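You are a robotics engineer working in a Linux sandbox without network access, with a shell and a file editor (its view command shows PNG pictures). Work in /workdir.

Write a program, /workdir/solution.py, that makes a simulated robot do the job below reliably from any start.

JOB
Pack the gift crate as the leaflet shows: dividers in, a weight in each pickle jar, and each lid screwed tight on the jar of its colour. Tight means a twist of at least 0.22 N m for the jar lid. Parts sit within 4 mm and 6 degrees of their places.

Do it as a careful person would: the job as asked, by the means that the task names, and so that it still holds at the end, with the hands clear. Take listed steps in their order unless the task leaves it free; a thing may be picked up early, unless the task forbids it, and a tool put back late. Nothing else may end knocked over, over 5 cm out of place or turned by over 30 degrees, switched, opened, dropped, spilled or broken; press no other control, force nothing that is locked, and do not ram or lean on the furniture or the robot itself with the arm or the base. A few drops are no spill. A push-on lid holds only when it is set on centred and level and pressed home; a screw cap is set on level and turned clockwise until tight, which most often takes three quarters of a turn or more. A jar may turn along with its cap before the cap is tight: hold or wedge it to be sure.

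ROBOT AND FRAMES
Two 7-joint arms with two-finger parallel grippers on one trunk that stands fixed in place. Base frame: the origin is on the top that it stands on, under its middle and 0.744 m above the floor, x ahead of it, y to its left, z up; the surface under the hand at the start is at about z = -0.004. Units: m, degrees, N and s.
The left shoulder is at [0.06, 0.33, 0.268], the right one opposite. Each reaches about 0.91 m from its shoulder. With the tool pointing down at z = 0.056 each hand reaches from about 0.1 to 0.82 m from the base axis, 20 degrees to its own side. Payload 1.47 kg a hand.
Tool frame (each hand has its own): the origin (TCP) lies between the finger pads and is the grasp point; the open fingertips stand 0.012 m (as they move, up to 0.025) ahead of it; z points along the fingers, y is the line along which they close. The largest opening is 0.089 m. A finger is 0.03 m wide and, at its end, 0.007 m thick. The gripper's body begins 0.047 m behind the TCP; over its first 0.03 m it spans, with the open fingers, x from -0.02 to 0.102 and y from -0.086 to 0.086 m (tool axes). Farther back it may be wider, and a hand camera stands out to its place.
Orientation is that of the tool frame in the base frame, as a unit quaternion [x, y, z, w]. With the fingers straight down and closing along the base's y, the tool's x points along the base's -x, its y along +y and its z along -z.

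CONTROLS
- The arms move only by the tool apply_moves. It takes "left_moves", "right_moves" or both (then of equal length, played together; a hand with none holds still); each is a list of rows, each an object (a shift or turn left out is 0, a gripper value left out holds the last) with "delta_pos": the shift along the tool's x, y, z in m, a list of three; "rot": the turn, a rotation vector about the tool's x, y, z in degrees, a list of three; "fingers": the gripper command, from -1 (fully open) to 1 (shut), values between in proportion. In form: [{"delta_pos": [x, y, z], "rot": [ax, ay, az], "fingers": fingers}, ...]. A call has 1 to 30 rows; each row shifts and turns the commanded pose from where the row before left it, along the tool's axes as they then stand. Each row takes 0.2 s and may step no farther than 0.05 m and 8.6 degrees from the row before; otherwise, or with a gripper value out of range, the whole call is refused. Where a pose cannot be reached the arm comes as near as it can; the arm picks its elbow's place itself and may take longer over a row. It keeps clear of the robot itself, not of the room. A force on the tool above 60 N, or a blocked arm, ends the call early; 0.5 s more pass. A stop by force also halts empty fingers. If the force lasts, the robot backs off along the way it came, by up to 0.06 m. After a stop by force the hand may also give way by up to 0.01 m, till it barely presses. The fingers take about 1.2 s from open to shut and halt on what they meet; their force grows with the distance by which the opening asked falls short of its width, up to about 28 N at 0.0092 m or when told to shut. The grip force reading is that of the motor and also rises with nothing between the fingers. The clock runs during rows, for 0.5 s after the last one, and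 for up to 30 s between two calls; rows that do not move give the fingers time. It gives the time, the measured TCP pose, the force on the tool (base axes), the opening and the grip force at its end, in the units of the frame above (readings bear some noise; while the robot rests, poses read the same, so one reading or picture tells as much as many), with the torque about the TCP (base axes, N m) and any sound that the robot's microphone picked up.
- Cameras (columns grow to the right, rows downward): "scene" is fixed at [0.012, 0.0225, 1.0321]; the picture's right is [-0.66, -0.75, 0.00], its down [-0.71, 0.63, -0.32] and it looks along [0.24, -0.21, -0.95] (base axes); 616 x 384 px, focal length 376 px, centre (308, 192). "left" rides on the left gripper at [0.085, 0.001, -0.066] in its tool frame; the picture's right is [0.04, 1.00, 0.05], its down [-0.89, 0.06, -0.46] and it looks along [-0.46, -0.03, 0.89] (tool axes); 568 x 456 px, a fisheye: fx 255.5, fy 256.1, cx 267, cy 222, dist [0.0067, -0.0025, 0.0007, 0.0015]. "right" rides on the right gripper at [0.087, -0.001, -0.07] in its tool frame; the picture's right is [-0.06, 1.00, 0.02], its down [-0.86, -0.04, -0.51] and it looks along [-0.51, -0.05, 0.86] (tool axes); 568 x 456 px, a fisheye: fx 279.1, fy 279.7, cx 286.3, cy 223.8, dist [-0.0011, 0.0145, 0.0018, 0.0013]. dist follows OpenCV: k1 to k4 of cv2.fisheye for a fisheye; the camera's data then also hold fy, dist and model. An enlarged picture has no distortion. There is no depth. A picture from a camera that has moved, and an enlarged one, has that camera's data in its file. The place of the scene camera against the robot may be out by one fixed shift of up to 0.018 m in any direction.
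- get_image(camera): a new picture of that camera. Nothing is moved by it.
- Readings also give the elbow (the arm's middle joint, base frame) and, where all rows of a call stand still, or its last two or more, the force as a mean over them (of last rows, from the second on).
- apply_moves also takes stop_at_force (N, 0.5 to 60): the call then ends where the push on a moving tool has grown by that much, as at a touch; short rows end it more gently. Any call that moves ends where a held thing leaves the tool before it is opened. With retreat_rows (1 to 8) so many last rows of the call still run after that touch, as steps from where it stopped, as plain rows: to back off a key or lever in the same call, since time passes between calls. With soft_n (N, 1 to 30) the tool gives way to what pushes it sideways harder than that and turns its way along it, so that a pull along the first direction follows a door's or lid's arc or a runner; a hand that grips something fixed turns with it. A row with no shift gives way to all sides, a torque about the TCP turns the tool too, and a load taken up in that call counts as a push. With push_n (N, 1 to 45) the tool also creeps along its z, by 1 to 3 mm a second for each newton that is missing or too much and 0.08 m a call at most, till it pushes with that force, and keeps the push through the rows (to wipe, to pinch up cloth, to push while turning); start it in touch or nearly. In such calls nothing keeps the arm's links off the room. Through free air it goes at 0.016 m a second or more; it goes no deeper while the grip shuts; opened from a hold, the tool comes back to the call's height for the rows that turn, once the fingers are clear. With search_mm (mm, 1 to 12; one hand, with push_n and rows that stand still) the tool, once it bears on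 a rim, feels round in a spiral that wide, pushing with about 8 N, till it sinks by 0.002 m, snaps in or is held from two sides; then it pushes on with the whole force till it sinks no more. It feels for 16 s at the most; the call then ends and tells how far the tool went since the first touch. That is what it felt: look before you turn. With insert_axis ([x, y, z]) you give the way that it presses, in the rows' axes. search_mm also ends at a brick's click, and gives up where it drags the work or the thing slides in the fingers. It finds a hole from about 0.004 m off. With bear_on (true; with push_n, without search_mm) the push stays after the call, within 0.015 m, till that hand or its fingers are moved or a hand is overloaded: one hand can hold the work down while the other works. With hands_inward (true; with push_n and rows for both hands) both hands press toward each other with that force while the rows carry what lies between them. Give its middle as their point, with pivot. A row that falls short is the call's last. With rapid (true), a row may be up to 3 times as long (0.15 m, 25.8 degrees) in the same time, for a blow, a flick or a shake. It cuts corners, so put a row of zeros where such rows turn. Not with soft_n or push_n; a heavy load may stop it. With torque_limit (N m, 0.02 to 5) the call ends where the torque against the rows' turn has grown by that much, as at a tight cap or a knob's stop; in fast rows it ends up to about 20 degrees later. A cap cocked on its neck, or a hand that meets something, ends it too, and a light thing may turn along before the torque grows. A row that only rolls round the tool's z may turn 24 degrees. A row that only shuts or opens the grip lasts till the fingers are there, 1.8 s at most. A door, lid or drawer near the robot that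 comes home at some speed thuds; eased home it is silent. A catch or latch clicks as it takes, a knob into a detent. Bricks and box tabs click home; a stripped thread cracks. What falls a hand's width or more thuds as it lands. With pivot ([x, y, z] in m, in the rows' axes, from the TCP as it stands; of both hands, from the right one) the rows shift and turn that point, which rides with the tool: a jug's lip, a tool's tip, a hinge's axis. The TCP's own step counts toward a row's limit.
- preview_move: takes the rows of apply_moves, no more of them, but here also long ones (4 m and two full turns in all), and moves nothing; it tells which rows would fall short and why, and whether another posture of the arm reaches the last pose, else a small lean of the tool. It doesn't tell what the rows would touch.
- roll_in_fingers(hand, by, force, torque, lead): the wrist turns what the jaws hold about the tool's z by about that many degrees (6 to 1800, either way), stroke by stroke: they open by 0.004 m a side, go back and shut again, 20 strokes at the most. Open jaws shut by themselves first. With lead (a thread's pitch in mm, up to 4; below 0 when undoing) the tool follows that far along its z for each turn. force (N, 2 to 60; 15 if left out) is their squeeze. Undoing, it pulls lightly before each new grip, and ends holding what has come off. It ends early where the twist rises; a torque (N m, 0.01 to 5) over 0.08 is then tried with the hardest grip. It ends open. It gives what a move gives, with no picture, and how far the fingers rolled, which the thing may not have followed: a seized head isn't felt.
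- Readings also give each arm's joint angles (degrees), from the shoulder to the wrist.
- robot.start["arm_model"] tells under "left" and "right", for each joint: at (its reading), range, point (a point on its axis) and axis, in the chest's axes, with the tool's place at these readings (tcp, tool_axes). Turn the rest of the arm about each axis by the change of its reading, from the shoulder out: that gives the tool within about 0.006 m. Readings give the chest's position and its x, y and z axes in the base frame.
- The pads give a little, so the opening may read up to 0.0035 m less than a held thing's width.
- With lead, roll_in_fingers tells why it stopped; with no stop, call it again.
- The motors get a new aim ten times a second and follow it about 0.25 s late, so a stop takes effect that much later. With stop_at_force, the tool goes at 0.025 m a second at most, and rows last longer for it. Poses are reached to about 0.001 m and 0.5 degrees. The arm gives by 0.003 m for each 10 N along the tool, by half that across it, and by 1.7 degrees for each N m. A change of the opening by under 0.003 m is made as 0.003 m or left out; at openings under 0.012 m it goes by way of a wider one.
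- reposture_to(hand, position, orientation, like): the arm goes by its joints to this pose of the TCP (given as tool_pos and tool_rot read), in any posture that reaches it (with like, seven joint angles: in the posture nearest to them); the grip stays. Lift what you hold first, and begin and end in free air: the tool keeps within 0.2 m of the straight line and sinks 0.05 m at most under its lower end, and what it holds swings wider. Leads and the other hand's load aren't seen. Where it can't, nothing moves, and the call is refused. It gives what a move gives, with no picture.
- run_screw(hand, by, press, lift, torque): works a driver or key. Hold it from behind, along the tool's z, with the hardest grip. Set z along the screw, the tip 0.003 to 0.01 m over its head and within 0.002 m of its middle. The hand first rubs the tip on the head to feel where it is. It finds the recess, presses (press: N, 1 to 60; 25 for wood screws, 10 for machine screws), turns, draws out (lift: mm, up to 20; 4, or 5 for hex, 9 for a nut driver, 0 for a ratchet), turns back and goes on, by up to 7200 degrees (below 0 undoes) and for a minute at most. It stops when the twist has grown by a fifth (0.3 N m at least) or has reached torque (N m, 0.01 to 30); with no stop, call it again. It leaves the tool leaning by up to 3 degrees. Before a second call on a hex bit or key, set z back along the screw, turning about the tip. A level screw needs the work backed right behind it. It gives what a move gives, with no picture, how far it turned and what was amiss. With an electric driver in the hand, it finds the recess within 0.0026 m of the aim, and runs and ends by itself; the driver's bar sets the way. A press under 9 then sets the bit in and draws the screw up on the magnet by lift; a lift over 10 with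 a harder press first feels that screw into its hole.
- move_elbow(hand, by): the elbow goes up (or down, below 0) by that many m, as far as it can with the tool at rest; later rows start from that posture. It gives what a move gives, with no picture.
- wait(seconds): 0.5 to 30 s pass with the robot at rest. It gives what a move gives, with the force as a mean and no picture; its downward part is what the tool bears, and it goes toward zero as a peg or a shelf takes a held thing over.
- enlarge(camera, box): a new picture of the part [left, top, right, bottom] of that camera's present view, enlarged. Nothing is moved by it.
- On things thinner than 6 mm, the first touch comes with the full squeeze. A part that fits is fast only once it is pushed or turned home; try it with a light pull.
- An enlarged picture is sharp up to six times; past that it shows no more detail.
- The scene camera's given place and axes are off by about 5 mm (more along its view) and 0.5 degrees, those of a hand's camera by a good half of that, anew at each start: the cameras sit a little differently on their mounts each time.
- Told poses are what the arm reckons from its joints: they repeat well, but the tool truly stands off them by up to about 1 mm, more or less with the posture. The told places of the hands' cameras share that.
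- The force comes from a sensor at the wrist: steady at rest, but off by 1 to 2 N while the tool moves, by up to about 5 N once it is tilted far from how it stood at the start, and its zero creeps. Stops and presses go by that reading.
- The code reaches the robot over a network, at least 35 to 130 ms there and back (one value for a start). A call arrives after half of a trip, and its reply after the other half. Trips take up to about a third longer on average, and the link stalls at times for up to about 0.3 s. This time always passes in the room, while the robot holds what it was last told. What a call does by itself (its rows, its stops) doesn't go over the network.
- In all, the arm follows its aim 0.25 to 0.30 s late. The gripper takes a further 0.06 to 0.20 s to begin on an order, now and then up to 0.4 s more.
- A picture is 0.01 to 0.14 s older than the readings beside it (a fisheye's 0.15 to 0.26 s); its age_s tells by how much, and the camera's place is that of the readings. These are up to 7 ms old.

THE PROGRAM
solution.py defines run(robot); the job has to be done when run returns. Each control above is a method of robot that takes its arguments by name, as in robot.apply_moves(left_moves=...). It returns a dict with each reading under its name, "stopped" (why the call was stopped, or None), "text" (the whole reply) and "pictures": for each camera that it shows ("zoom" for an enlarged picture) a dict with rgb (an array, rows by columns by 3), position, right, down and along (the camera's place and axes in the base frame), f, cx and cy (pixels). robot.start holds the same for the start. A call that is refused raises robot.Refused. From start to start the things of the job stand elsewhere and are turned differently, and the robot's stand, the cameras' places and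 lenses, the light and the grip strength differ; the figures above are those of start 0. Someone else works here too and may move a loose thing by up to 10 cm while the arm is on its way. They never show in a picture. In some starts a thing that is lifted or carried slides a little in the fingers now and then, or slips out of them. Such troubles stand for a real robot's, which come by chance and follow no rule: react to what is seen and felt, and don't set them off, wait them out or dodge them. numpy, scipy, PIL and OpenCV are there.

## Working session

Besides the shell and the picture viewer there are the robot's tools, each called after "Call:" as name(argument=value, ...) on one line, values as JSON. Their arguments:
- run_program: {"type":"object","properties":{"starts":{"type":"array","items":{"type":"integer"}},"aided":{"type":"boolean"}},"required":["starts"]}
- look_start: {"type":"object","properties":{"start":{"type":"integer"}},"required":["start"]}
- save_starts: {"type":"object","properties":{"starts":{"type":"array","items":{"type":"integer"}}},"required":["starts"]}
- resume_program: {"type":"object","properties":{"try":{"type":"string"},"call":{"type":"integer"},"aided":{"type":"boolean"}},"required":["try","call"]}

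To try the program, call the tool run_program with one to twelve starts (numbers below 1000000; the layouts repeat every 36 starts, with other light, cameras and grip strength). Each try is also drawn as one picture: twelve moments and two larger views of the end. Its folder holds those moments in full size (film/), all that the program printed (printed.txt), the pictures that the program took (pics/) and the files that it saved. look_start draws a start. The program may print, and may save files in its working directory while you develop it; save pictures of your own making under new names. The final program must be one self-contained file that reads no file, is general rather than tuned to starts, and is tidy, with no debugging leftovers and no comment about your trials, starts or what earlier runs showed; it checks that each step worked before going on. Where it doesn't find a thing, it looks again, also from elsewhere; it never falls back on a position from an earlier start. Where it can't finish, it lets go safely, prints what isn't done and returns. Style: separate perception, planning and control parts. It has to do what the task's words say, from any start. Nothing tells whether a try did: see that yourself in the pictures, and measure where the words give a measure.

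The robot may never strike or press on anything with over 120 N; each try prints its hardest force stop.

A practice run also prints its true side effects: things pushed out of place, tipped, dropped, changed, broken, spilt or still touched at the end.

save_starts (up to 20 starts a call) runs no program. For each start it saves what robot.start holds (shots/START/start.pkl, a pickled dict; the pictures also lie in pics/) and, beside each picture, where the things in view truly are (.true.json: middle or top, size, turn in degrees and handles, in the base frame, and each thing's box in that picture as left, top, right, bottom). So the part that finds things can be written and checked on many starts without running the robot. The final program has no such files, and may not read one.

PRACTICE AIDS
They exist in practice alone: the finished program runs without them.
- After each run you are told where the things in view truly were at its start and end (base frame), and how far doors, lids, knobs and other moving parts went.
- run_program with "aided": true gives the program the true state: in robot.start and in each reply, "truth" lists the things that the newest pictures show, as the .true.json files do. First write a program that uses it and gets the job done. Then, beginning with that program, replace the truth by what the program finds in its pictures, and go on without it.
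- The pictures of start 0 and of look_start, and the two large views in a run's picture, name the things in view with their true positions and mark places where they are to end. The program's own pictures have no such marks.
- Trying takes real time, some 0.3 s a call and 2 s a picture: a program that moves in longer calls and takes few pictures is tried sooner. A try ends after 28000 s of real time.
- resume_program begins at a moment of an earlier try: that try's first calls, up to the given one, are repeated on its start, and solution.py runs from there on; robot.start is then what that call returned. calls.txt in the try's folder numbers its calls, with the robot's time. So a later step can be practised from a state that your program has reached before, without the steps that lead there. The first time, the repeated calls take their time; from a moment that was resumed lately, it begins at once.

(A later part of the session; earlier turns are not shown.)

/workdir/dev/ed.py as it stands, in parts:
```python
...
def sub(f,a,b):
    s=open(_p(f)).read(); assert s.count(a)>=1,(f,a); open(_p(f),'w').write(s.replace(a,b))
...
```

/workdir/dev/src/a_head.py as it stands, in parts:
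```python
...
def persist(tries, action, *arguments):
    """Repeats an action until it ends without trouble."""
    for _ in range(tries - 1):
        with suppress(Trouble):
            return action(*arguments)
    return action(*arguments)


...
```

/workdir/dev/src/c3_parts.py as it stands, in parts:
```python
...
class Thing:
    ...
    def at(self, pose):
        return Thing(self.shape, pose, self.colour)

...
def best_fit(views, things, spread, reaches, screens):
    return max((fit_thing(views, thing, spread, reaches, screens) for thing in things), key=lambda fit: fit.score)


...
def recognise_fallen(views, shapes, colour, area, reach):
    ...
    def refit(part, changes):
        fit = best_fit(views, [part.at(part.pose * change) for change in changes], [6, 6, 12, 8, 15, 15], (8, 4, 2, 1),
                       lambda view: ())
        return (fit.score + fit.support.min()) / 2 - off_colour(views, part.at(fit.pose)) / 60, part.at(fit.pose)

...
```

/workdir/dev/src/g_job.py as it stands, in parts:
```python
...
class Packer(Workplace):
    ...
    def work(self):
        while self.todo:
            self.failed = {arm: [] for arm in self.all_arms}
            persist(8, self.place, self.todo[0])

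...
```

```bash
cd /workdir/dev && cat src/d1_reach.py src/d2_grasp.py src/d3_steps.py; cat tf.py
```

```text
# ======================================================================== planning

WRIST_HEIGHT, WRIST_OFFSET = 247.0, 76.0   # the wrist's centre: above the TCP and beside the hand's axis
WRIST_RANGE = (152.0, 630.0)               # its distance from the shoulder, folded and stretched
ROLL_RANGE = 140.0                         # the hand's roll either way, well inside the joint's limit


def roll_of(shoulder, hand):
    """The hand's turn from the attitude in which its camera points away from the shoulder."""
    return wrap(hand.yaw - bearing(hand.p - shoulder))


def from_shoulders(shoulder, point):
    """A point's level distance from a shoulder or from the opposite one, whichever is nearer."""
    return flat_distance(abs(shoulder), (point[0], abs(point[1])))


def in_reach(shoulder, hand):
    outward = hand((0, 0, WRIST_HEIGHT)) - shoulder
    axis = hand.R[:, 2]
    span = np.linalg.norm(outward - WRIST_OFFSET * unit(outward - axis * (outward @ axis)))
    return WRIST_RANGE[0] < span < WRIST_RANGE[1] and abs(roll_of(shoulder, hand)) <= ROLL_RANGE


def path(shoulder, start, goal, stride):
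    """Poses from start to goal, swinging round the shoulder and never rolling through the wrist's limit."""
    def polar(hand):
        _, _, z, _, tilt_x, tilt_y = hand.numbers()
        return np.array([flat_distance(hand.p, shoulder), bearing(hand.p - shoulder), z,
                         roll_of(shoulder, hand), tilt_x, tilt_y])

    first, change = polar(start), polar(goal) - polar(start)
    length = np.linalg.norm([change[0], np.radians(change[1]) * (first[0] + max(change[0], 0)), change[2]])
    angle = np.linalg.norm([change[1] + change[3], change[4], change[5]])
    count = int(max(length / stride, angle / 7.5)) + 1
    steps = np.r_[0.3, 0.7, np.ones(count - 2), 0.7, 0.3] if count > 2 else np.ones(count)
    poses = []
    for share in np.cumsum(steps) / count:
        radius, out, z, roll, tilt_x, tilt_y = first + share * change
        x, y, _ = shoulder + radius * toward(out)
        poses.append(Pose.of(x, y, z, out + roll, tilt_x, tilt_y))
    return poses


@lru_cache
def hand_points(opening):
    """Points on the hand's outside: fingers, their ribs, the knuckles and the body with the camera."""
    def block(xs, ys, zs):
        return [(x, side * y, z) for x, y, z, side in itertools.product(xs, ys, zs, (1, -1))]

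    pad, tip = opening / 2, -fingertip_lead(opening)
    return np.array(block(np.linspace(-16, 16, 5), (pad, pad + 6.5), (tip, tip + 10, tip + 25))
                    + block((-8, 0, 8), [pad + 10.5], (tip + 7, tip + 25))
                    + block((-20, 0, 20), (pad + 10, pad + 25), (17, 32))
                    + block(np.linspace(-35, 102, 7), np.linspace(0, max(pad + 42, 62), 4), (47, 73, 100)))


def clearance(hand, points, obstacles):
    points = hand(points)
    return min((obstacle.distance(points).min() for obstacle in obstacles), default=np.inf)


def vantage(shoulder, lens, target, height, aside, yaw, fixtures):
    """A hand's pose with the camera that high above a target and that far beside it, or as near as it gets."""
    outward = toward(bearing(target - shoulder))
    changes = itertools.product(range(-240, 241, 20), range(-180, 180, 15))
    for shift, roll in sorted(changes, key=lambda change: abs(change[0]) + abs(change[1]) / 8):
        hand = Pose.of(*(target + UP * height + shift * outward), yaw + roll) * Pose((aside, 0, 0) - lens.p)
        x, y, _ = (hand.inverse()(target) - lens.p) / height
        if (-0.75 < x < 0.05 and abs(y) < 0.6 and from_shoulders(shoulder, hand.p) > 215 and in_reach(shoulder, hand)
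                and clearance(hand, hand_points(WIDEST_OPENING), fixtures) > 10):
            return hand
    return None


@dataclass
class Grip:
    """The ways in which a kind of part may be taken; the first of each list is liked best."""
    share: float     # of the footprint's width, at the place that is gripped
    depths: tuple    # of the fingertips below its top
    room: float      # the depth at which a fingertip would meet its shoulder or the ground
    offsets: tuple   # of the fingers from its middle, along their width
    leans: tuple     # of the hand against its axis
    turn: int        # between the hand's yaws
    cants: tuple = (0,)   # of the line along which the fingers close


LET_GO = 5.0   # how far the fingers open to let go
LEANS = (0, 10, -10, 20, -20, 30, -30)
GRIPS = {"long divider": Grip(1.0, (20, 14, 8), 40, (0, 15, -15, 30, -30), (0,), 180),
         "short divider": Grip(1.0, (20, 14, 8), 40, (26, -26, 33, -33), (0,), 180),
         "jar": Grip(0.81, (15,), 18, (0,), LEANS, 15),
         "weight": Grip(0.445, (6,), 12, (0, 9, -9), LEANS, 15),
         "lid": Grip(1.0, (8,), 13, (0,), LEANS, 15)}
EDGE_GRIP = Grip(1.0, (4, 2), 4, (14, -14, 30, -30, 48, -48), (0,), 180, (*LEANS, 40, -40))   # of a lying divider
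BODY_GRIP = Grip(1.0, (26, 18), 40, (10, -10), LEANS, 180)                 # of a lying jar


@dataclass
class Grasp:
    cost: float
    hand: Pose
    width: float
    opening: float


def holds(part):
    """All grasps that suit a part as such."""
    shape = part.shape
    grip = (EDGE_GRIP if shape.hue else BODY_GRIP) if shape.upright else GRIPS[shape.name]
    for yaw, lean, cant, depth, offset in itertools.product(range(0, 360, grip.turn), grip.leans, grip.cants,
                                                            grip.depths, grip.offsets):
        width, slope, _ = 2 * shape.half[1] * grip.share * abs(toward(cant))
        sunk = min(depth, grip.room - 16 * abs(np.sin(np.radians(lean))))
        hand = (part.pose * Pose.of(0, 0, -sunk, yaw) * Pose((offset, 0, 0), turn([cant, lean, 0]))
                * Pose(UP * (fingertip_lead(width) - slope / 2)))
        cost = (abs(lean) + abs(cant) + (grip.depths[0] - depth) / 2 + abs(offset) / (10 if shape.hue else 1)
                + 5 * (offset > 0))
        for margin in (6, 3.5):
            yield Grasp(cost - margin, hand, width, width + 2 * margin)


def plan_grasp(shoulder, part, obstacles, failed):
    """The best way for one arm to take a part, unlike the hand's poses that failed; or None."""
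    grasps = []
    for grasp in holds(part):
        hand = grasp.hand
        if hand.tilt > 55 or not all(in_reach(shoulder, hand.shifted(UP * rise)) for rise in (0, 100)):
            continue
        gap = clearance(hand, hand_points(grasp.opening), obstacles)
        if gap > 1:
            grasp.cost += (hand.tilt / 5 + abs(roll_of(shoulder, hand)) / 30 + 30 / min(gap, 10)
                           + 8 * sum(abs(wrap(hand.yaw - other.yaw)) < 50 for other in failed)
                           + 8 * sum(flat_distance(hand.p, other.p) < 10 for other in failed))
            grasps.append(grasp)
    return min(grasps, key=lambda grasp: grasp.cost, default=None)


def plan_drags(shoulder, plate, obstacles):
    """Ways to drag a lying plate to where it can be gripped: each the hand's pose on its face and a shift."""
    outline, drags = plate.pose(plate.shape.marker[:, 0]), []
    for way in (0, 180, 90, 270):
        hands = [Pose.of(*plate.pose.p, plate.pose.yaw + yaw).shifted(UP * fingertip_lead(0)) for yaw in (0, 180)]
        for length in range(10, 101, 10):
            shift = length * toward(plate.pose.yaw + way)
            hands = [hand for hand in hands if in_reach(shoulder, hand.shifted(shift))
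                     and clearance(hand.shifted(shift), hand_points(0), obstacles) > 1]
            if not hands or clearance(Pose(shift + 3 * UP), outline, obstacles) < -3:
                break
            if plan_grasp(shoulder, plate.at(plate.pose.shifted(shift - 8 * unit(shift))), obstacles, []):
                drags.append((hands[0], shift))
                break
    return drags


def plan_handover(giver, taker, part, opening, place):
    """The pose in which a hand offers a part, and the other hand's grasp; both lean toward their own shoulders.

    The part's pose and the grasp are in the frame of the hand that gives.
    """
    plans = []
    for grasp in holds(part):
        gap = cdist(grasp.hand(hand_points(grasp.opening)), hand_points(opening + LET_GO)).min()
        up, across = unit(UP + grasp.hand.R[:, 2]), unit(UP - grasp.hand.R[:, 2])
        for swing in range(-30, 31, 15):
            offer = Pose.of(*place, bearing(giver - taker) + swing) * Pose(R=np.array([across, np.cross(up, across), up]))
            roll = max(abs(roll_of(giver, offer)), abs(roll_of(taker, offer * grasp.hand)))
            if gap > 5 and roll < ROLL_RANGE:
                plans.append((grasp.cost - min(gap, 25) + abs(swing) / 10 + roll / 10, offer, grasp))
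    if not plans:
        raise Trouble(f"the {part} cannot be handed over")
    return min(plans, key=itemgetter(0))[1:]


def plan_turn(shoulder, held, opening, seat, obstacles):
    """Which of the equally good turns about a seat's axis suits the arm best, or None."""
    points, turns = hand_points(opening + LET_GO), []
    for yaw in range(0, 360, held.shape.period % 360 or 90):
        hand = seat * Pose.of(0, 0, 0, yaw) * held.pose.inverse()
        if all(in_reach(shoulder, hand.shifted(UP * rise)) for rise in (0, 100)):
            turns.append((abs(roll_of(shoulder, hand)) / 30 - 4 * min(clearance(hand, points, obstacles), 5), yaw))
    return min(turns)[1] if turns else None


def plan_rest(shoulder, held, opening, bench, standing, obstacles):
    """The hand's pose that stands the held part upright on the freest spot beside the crate."""
    spots = [bench * Pose((x, side * y, held.shape.height))
             for x, y, side in itertools.product((-70, -35, 0, 35, 70, 105), (150, 190, 230, 270), (1, -1))]

    def room(spot):
        return min(thing.distance(spot.at_height(thing.pose.p[2]).p) for thing in standing) - flat_distance(spot.p, shoulder) / 20

    for spot in sorted(spots, key=room, reverse=True):
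        yaw = plan_turn(shoulder, held, opening, spot, obstacles)
        if yaw is not None and from_shoulders(shoulder, spot.p) > 270 and flat_distance(spot.p, shoulder) < 620:
            return spot * Pose.of(0, 0, 0, yaw) * held.pose.inverse()
    raise Trouble(f"there is no place to stand the {held}")


CELL_OFFSET = 25.9                   # of a cell's middle from the crate's, at unit scale
DIVIDER_RISE, JAR_RISE = 5.7, 44.0   # of their tops over the crate's rim
WEIGHT_RISE, LID_RISE = -1.0, 4.5    # of their tops over the jar's rim
LID_TRAVEL = 3.5                     # from where a lid meets the thread to where it is tight


@dataclass(eq=False)
class Step:
    name: str      # of the part
    colour: str    # of the part, where that matters
    jar: str       # the colour of the jar that takes the part; "" where the crate takes it
    seat: Pose     # in the frame of what takes it

    def __str__(self):
        return f"{self.colour} {self.name}".strip() + (f" for the {self.jar} jar" if self.jar else "")


def plan_steps(cells, scale):
    """The leaflet's steps; cells gives the jars' colours in their order, each with its cell."""
    steps = [Step("long divider", "", "", Pose.of(0, 0, DIVIDER_RISE, 90)),
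             Step("short divider", "", "", Pose.of(0, 0, DIVIDER_RISE, 0))]
    steps += [Step("jar", colour, "", Pose.of(*np.multiply(cell, CELL_OFFSET * scale), JAR_RISE))
              for colour, cell in cells.items()]
    steps += [Step("weight", "", colour, Pose(UP * WEIGHT_RISE)) for colour in cells]
    return steps + [Step("lid", colour, colour, Pose(UP * LID_RISE)) for colour in cells]


from lib import *
import time
from multiprocessing import Pool
def cases(r):
    S=loadrec(r); seen=set()
    for c in S['calls']:
        if c[0]=='fell':
            V,part,crate=S['un'](c[2]); t=c[3]
            if part.shape.name=='lid': continue
            yield c[1],(V[:1]+V[2:] if len(V)==4 else V,[part.shape,lying(part.shape)],part.colour,Pose((*(np.array(t['centre'][:2])*1e3+10),crate.pose.p[2]-CRATE_HEIGHT)),90),t
        if c[0]=='recognise_fallen':
            a=S['un'](c[2]); T=[t for t in c[3] if t['name'].endswith(a[1][0].name)]
            if not T: continue
            t=min(T,key=lambda t:flat_distance(np.array(t['centre'])*1e3,a[3].p)); k=(tuple(np.round(t['centre'],2)),a[4]>120)
            if k not in seen: seen.add(k); yield c[1],a,t
def go(r):
    out=[]
    for n,a,t in cases(r):
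        t0=time.time(); sc,p=recognise_fallen(*a); T=np.array(t['centre'])*1e3
        if not p: out.append((f'{r[9:]}:{n} none',None)); continue
        up=p.pose*(p.shape.upright or Pose()); e=np.linalg.norm(p.pose((0,0,-p.shape.height/2))-T)
        bad=e>5 or abs(up.tilt-t['tilt'])>6
        out.append((f"{r[9:]}:{n}{'w' if a[4]>120 else ''} {p.shape.name[0]} {sc:.2f} e{e:.0f} t{up.tilt-t['tilt']:.0f} {time.time()-t0:.0f}s"+' BAD'*int(bad), cv2.resize(bgr(a[0][1],p.pose(p.shape.edges[:,:2])),(330,330)) if bad or sc<0.6 else None))
    return out
if __name__=='__main__':
    R=sum(Pool(2).map(go,runs(*sys.argv[1:]),1),[])
    print('; '.join(l for l,_ in R)); B=[(l,i) for l,i in R if i is not None]
    if B: sheet([i for _,i in B],4,'/tmp/o.png',labels=[l for l,_ in B])
```

```bash
cd /workdir/dev && cat ed.py | head -30 && export OMP_NUM_THREADS=1 OPENBLAS_NUM_THREADS=1 && timeout 570 python3 tf.py 022 026
```

```text
def _p(f): return '/workdir/dev/src/'+f
def sub(f,a,b):
    s=open(_p(f)).read(); assert s.count(a)>=1,(f,a); open(_p(f),'w').write(s.replace(a,b))
def cut(f,a,b,new):
    s=open(_p(f)).read(); i=s.index(a); j=s.index(b,i) if b else len(s); open(_p(f),'w').write(s[:i]+new+s[j:])
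14:154 l 0.73 e1 t-1 23s; 14:842 j 0.75 e4 t-1 36s; 20:159 l 0.82 e1 t0 22s; 28:163 l 0.51 e32 t68 18s BAD; 3:164 l 0.92 e1 t1 20s; 3:350 j 0.96 e0 t0 36s; 3:544 j 0.83 e5 t-1 33s; 32:245 s 0.56 e42 t-33 20s BAD; 32:351 j 0.71 e3 t1 36s; 4:161 l 0.69 e3 t1 19s; 4:804 j 0.71 e4 t-0 38s; 4:982 j 0.42 e31 t19 34s BAD; 15:167w l 0.74 e1 t-0 25s; 15:176 l 0.75 e1 t3 20s; 15:289w s 0.83 e1 t0 23s; 15:298 s 0.71 e1 t2 17s; 15:338w s 0.76 e1 t4 19s; 15:347 s 0.81 e1 t1 17s; 15:374w s 0.69 e1 t3 20s; 15:383 s 0.65 e1 t4 18s; 17:221w s 0.77 e1 t0 22s; 17:230 s 0.81 e1 t2 21s; 2:157w l 0.88 e1 t0 22s; 2:166 l 0.88 e1 t0 19s; 2:288w l 0.56 e324 t33 24s BAD; 2:297 l 0.53 e309 t6 21s BAD; 2:376w s 0.64 e0 t-0 13s; 2:385 s 0.69 e1 t-0 13s; 24:168w l 0.59 e1 t-1 20s; 24:177 l 0.76 e2 t-3 19s; 24:370w s 0.84 e1 t-0 20s; 5:156w l 0.68 e2 t-3 21s; 5:165 l 0.69 e2 t-3 22s; 5:341w s 0.71 e1 t3 21s; 5:350 s 0.72 e1 t3 17s; 9:170w l 0.79 e0 t-2 21s; 9:179 l 0.78 e1 t-2 18s; 9:382w s 0.60 e0 t-1 23s; 9:391 s 0.65 e1 t0 19s
```

```bash
cd /workdir/dev && python3 - <<'E'
from ed import *
sub('c3_parts.py','''        fit = best_fit(views, [part.at(part.pose * change) for change in changes], [6, 6, 12, 8, 15, 15], (8, 4, 2, 1),
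                       lambda view: ())
''','''        lean, reaches = (15, (8, 4, 2, 1)) if part.shape.hue else (3, (4, 2, 1))
        starts = [part.at(part.pose * change) for change in changes]
        fit = best_fit(views, starts, [6, 6, 12, 8, lean, lean], reaches, lambda view: ())
''')
sub('g_job.py','persist(8, self.place','persist(10, self.place')
E
sed -e "s/for n,a,t in cases(r):/for n,a,t in [c for c in cases(r) if c[1][1][0].name=='jar']:/" tf.py > tfj.py; ./build.sh; export OMP_NUM_THREADS=1 OPENBLAS_NUM_THREADS=1 && timeout 570 python3 tfj.py 022 026
```

```text
1863 ../solution.py
14:842 j 0.73 e3 t1 28s; 3:350 j 0.58 e22 t2 26s BAD; 3:544 j 0.73 e4 t0 26s; 32:351 j 0.54 e8 t-16 27s BAD; 4:804 j 0.71 e4 t-0 27s; 4:982 j 0.48 e16 t-88 28s BAD
```

```bash
cd /workdir/dev && python3 - <<'E'
from ed import *
sub('c3_parts.py','''        lean, reaches = (15, (8, 4, 2, 1)) if part.shape.hue else (3, (4, 2, 1))
        starts = [part.at(part.pose * change) for change in changes]
        fit = best_fit(views, starts, [6, 6, 12, 8, lean, lean], reaches, lambda view: ())
''','''        starts = [part.at(part.pose * change) for change in changes]
        fit = best_fit(views, starts, [6, 6, 12, 8, 15, 15], (8, 4, 2, 1), lambda view: ())
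''')
E
./build.sh; cp -r src src_v5; cat spy.py; cat rep.py
```

```text
1862 ../solution.py


# ---------------------------------------------------------------- development only
import pickle, time, traceback
np.set_printoptions(suppress=True, linewidth=250, precision=2)
_L = open('log.txt', 'w'); _S = {'n': 0, 't': 0, 'truth': [], 'pics': [], 'calls': []}
def _f(x):
    if isinstance(x, Pose): x = x.numbers()
    if isinstance(x, np.ndarray): return '[' + ' '.join('%.2f' % v if abs(v) < 10 else '%.1f' % v for v in x.ravel()) + ']'
    return '%.2f' % x if isinstance(x, (float, np.floating)) else str(x)
def log(*a):
    _L.write('%d t%.0f p%d ' % (_S['n'], _S['t'], len(_S['pics'])) + ' '.join(map(_f, a)) + '\n'); _L.flush()
def true(name, p):
    c = [t for t in _S['truth'] if t['name'].endswith(name)]
    if not c: return None
    t = min(c, key=lambda t: flat_distance(np.array(t['centre']) * 1e3, p))
    return 'TRUE %s %s top %.0f yaw %s tilt %s' % (t['name'].split()[0], np.array(t['centre'][:2]) * 1e3, t['foot_top_z'][1] * 1e3, t['yaw'], t['tilt'])
class Spy:
    def __init__(s, r): s.r = r; s.Refused = r.Refused; s.start = r.start
    def __getattr__(s, n):
        def f(**k):
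            r = getattr(s.r, n)(**k); _S['n'] += 1; _S['t'] = r.get('t', _S['t'])
            if r.get('truth'): _S['truth'] = r['truth']
            if n in ('get_image', 'enlarge'):
                p = dict(list(r['pictures'].values())[0]); p['rgb'] = cv2.imencode('.jpg', np.asarray(p['rgb'])[..., ::-1], [1, 98])[1]; _S['pics'].append(p)
            elif n != 'wait':
                side = 'left' if 'left_moves' in k or k.get('hand') == 'left' else 'right'
                o = {a: b for a, b in k.items() if not a.endswith('moves') and a not in ('position', 'orientation', 'like')}
                extra = [l for l in r['text'].split('\n') if l.strip() and not l.startswith(('left', 'right', 'chest', 't:', 'stopped'))]
                log('  >', side[0], n[:5], len(k.get(side + '_moves', [])), o or '', np.array(r[side + '_tool_pos']) * 1e3, 'F', np.array(r[side + '_wrist_force']), 'M', np.array(r[side + '_wrist_torque']), 'w', r[side + '_opening'] * 1e3, 'E', (np.array(r[side + '_elbow']) * 1e3).round().astype(int).tolist(), (r['stopped'] or '').replace('; the commanded pose is now the measured one', ''), extra or '')
            return r
        return f
def _plain(x):
    if isinstance(x, View): return ('View', x.serial, x.camera.numbers() if False else (x.camera.p, x.camera.R), (x.hand.p, x.hand.R), x.opening)
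    if isinstance(x, Fit): return ('Fit', x.values, x.support)
    if isinstance(x, Pose): return ('Pose', x.p, x.R)
    if isinstance(x, Shape): return ('Shape', ('lying ' if x.upright else '') + x.name, x.half, x.rounding, x.height)
    if isinstance(x, Thing): return ('Thing', _plain(x.shape), _plain(x.pose), x.colour)
    if isinstance(x, (list, tuple)): return [_plain(y) for y in x]
    return None if callable(x) else x
_vi = View.__init__
def _vinit(s, *a, **k): _vi(s, *a, **k); s.serial = len(_S['pics']) - 1
View.__init__ = _vinit
def _record(name):
    g = globals().get(name)
    def f(*a):
        _S['calls'].append((name, _S['n'], _plain(a), _S['truth'])); return g(*a)
    if g: globals()[name] = f
for _n in ('recognise', 'recognise_fallen', 'find_board', 'read_plan', 'read_order', 'slide_since', 'track_crate', 'fit_crate_and_mount'): _record(_n)
import io, base64, zlib
_S['states'] = {}
class _P(pickle.Pickler):
    def persistent_id(s, x):
        if isinstance(x, Spy): return 'robot'
        if isinstance(x, type) and x.__module__ == Pose.__module__ and x.__name__ in globals(): return x.__name__
        if isinstance(x, np.ndarray) and x.size > 1e5 or isinstance(x, dict) and 'text' in x: return 'none'
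def _load(blob, robot):
    u = pickle.Unpickler(io.BytesIO(zlib.decompress(base64.b64decode(blob))))
    u.persistent_load = lambda k: robot if k == 'robot' else None if k == 'none' else globals()[k]
    p = u.load()
    for a in p.all_arms: a.reply = robot.start; a.__dict__.setdefault('flex', -GIVE * UP)
    p.shapes = make_shapes(p.scale)
    if 'table' not in p.__dict__: p.table = p.fixtures.pop(0); p.fixtures.remove(p.board)
    for t in [*p.loose, *p.packed, *(a.held for a in p.all_arms if a.held)]: t.shape = lying(p.shapes[t.shape.name]) if t.shape.upright else p.shapes[t.shape.name]
    return p
def snapshot(p, tag):
    b = io.BytesIO(); _P(b, 2).dump(p); _S['scale'] = p.scale
    _S['states'][_S['n']] = (tag, base64.b64encode(zlib.compress(b.getvalue())).decode())
_place = Packer.place
def _placed(s, step):
    snapshot(s, str(step)); log('STEP', step); return _place(s, step)
Packer.place = _placed
_ti = Trouble.__init__
def _tinit(s, *a): _ti(s, *a); log('TROUBLE', *a)
Trouble.__init__ = _tinit
_run = run
def run(robot):
    t = time.time()
    try: _run(Spy(robot))
    except Exception: print(traceback.format_exc()[-130:]); log(traceback.format_exc())
    finally:
        log('END real', time.time() - t, 'cpu', time.process_time()); pickle.dump(_S, open('rec.pkl', 'wb'))
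import re,glob,sys
for f in sorted(glob.glob(f'/workdir/runs/{sys.argv[1]}*/log.txt'),key=lambda f:int(re.search(r'start(\d+)',f).group(1))):
    out=[];c=0;hint=False
    for l in open(f):
        m=re.match(r'(\d+) t\d+ p(\d+) (\w+) ?(.*)',l)
        if not m: continue
        n,p,k,r=m.groups()
        if k=='caught': c+=1
        elif k=='in':
            if c>1: out.append('%s x%d'%(r.split(' [')[0],c))
            c=0
        elif k in('TROUBLE','SLIP'): out.append('%s %s %s'%(n,k[0],r.replace('the ','').replace(' has to be taken straight from above',' relay').replace(' slipped out of fingers','')[:70])); c=0
        elif k=='slid': out.append('slid '+r.split(']')[0]+']')
        elif k=='tight': v=eval(r[r.index('['):r.index(']')+1]); out.append('T%s/%d/%d'%(r.split()[0],sum(x>8 for x in v),v[-1]))
        elif k=='hint' and not hint and int(n)>140: out.append('survey')
        hint=k=='hint'
    print(re.search(r'start(\d+)',f).group(1),'|'.join(out))
```

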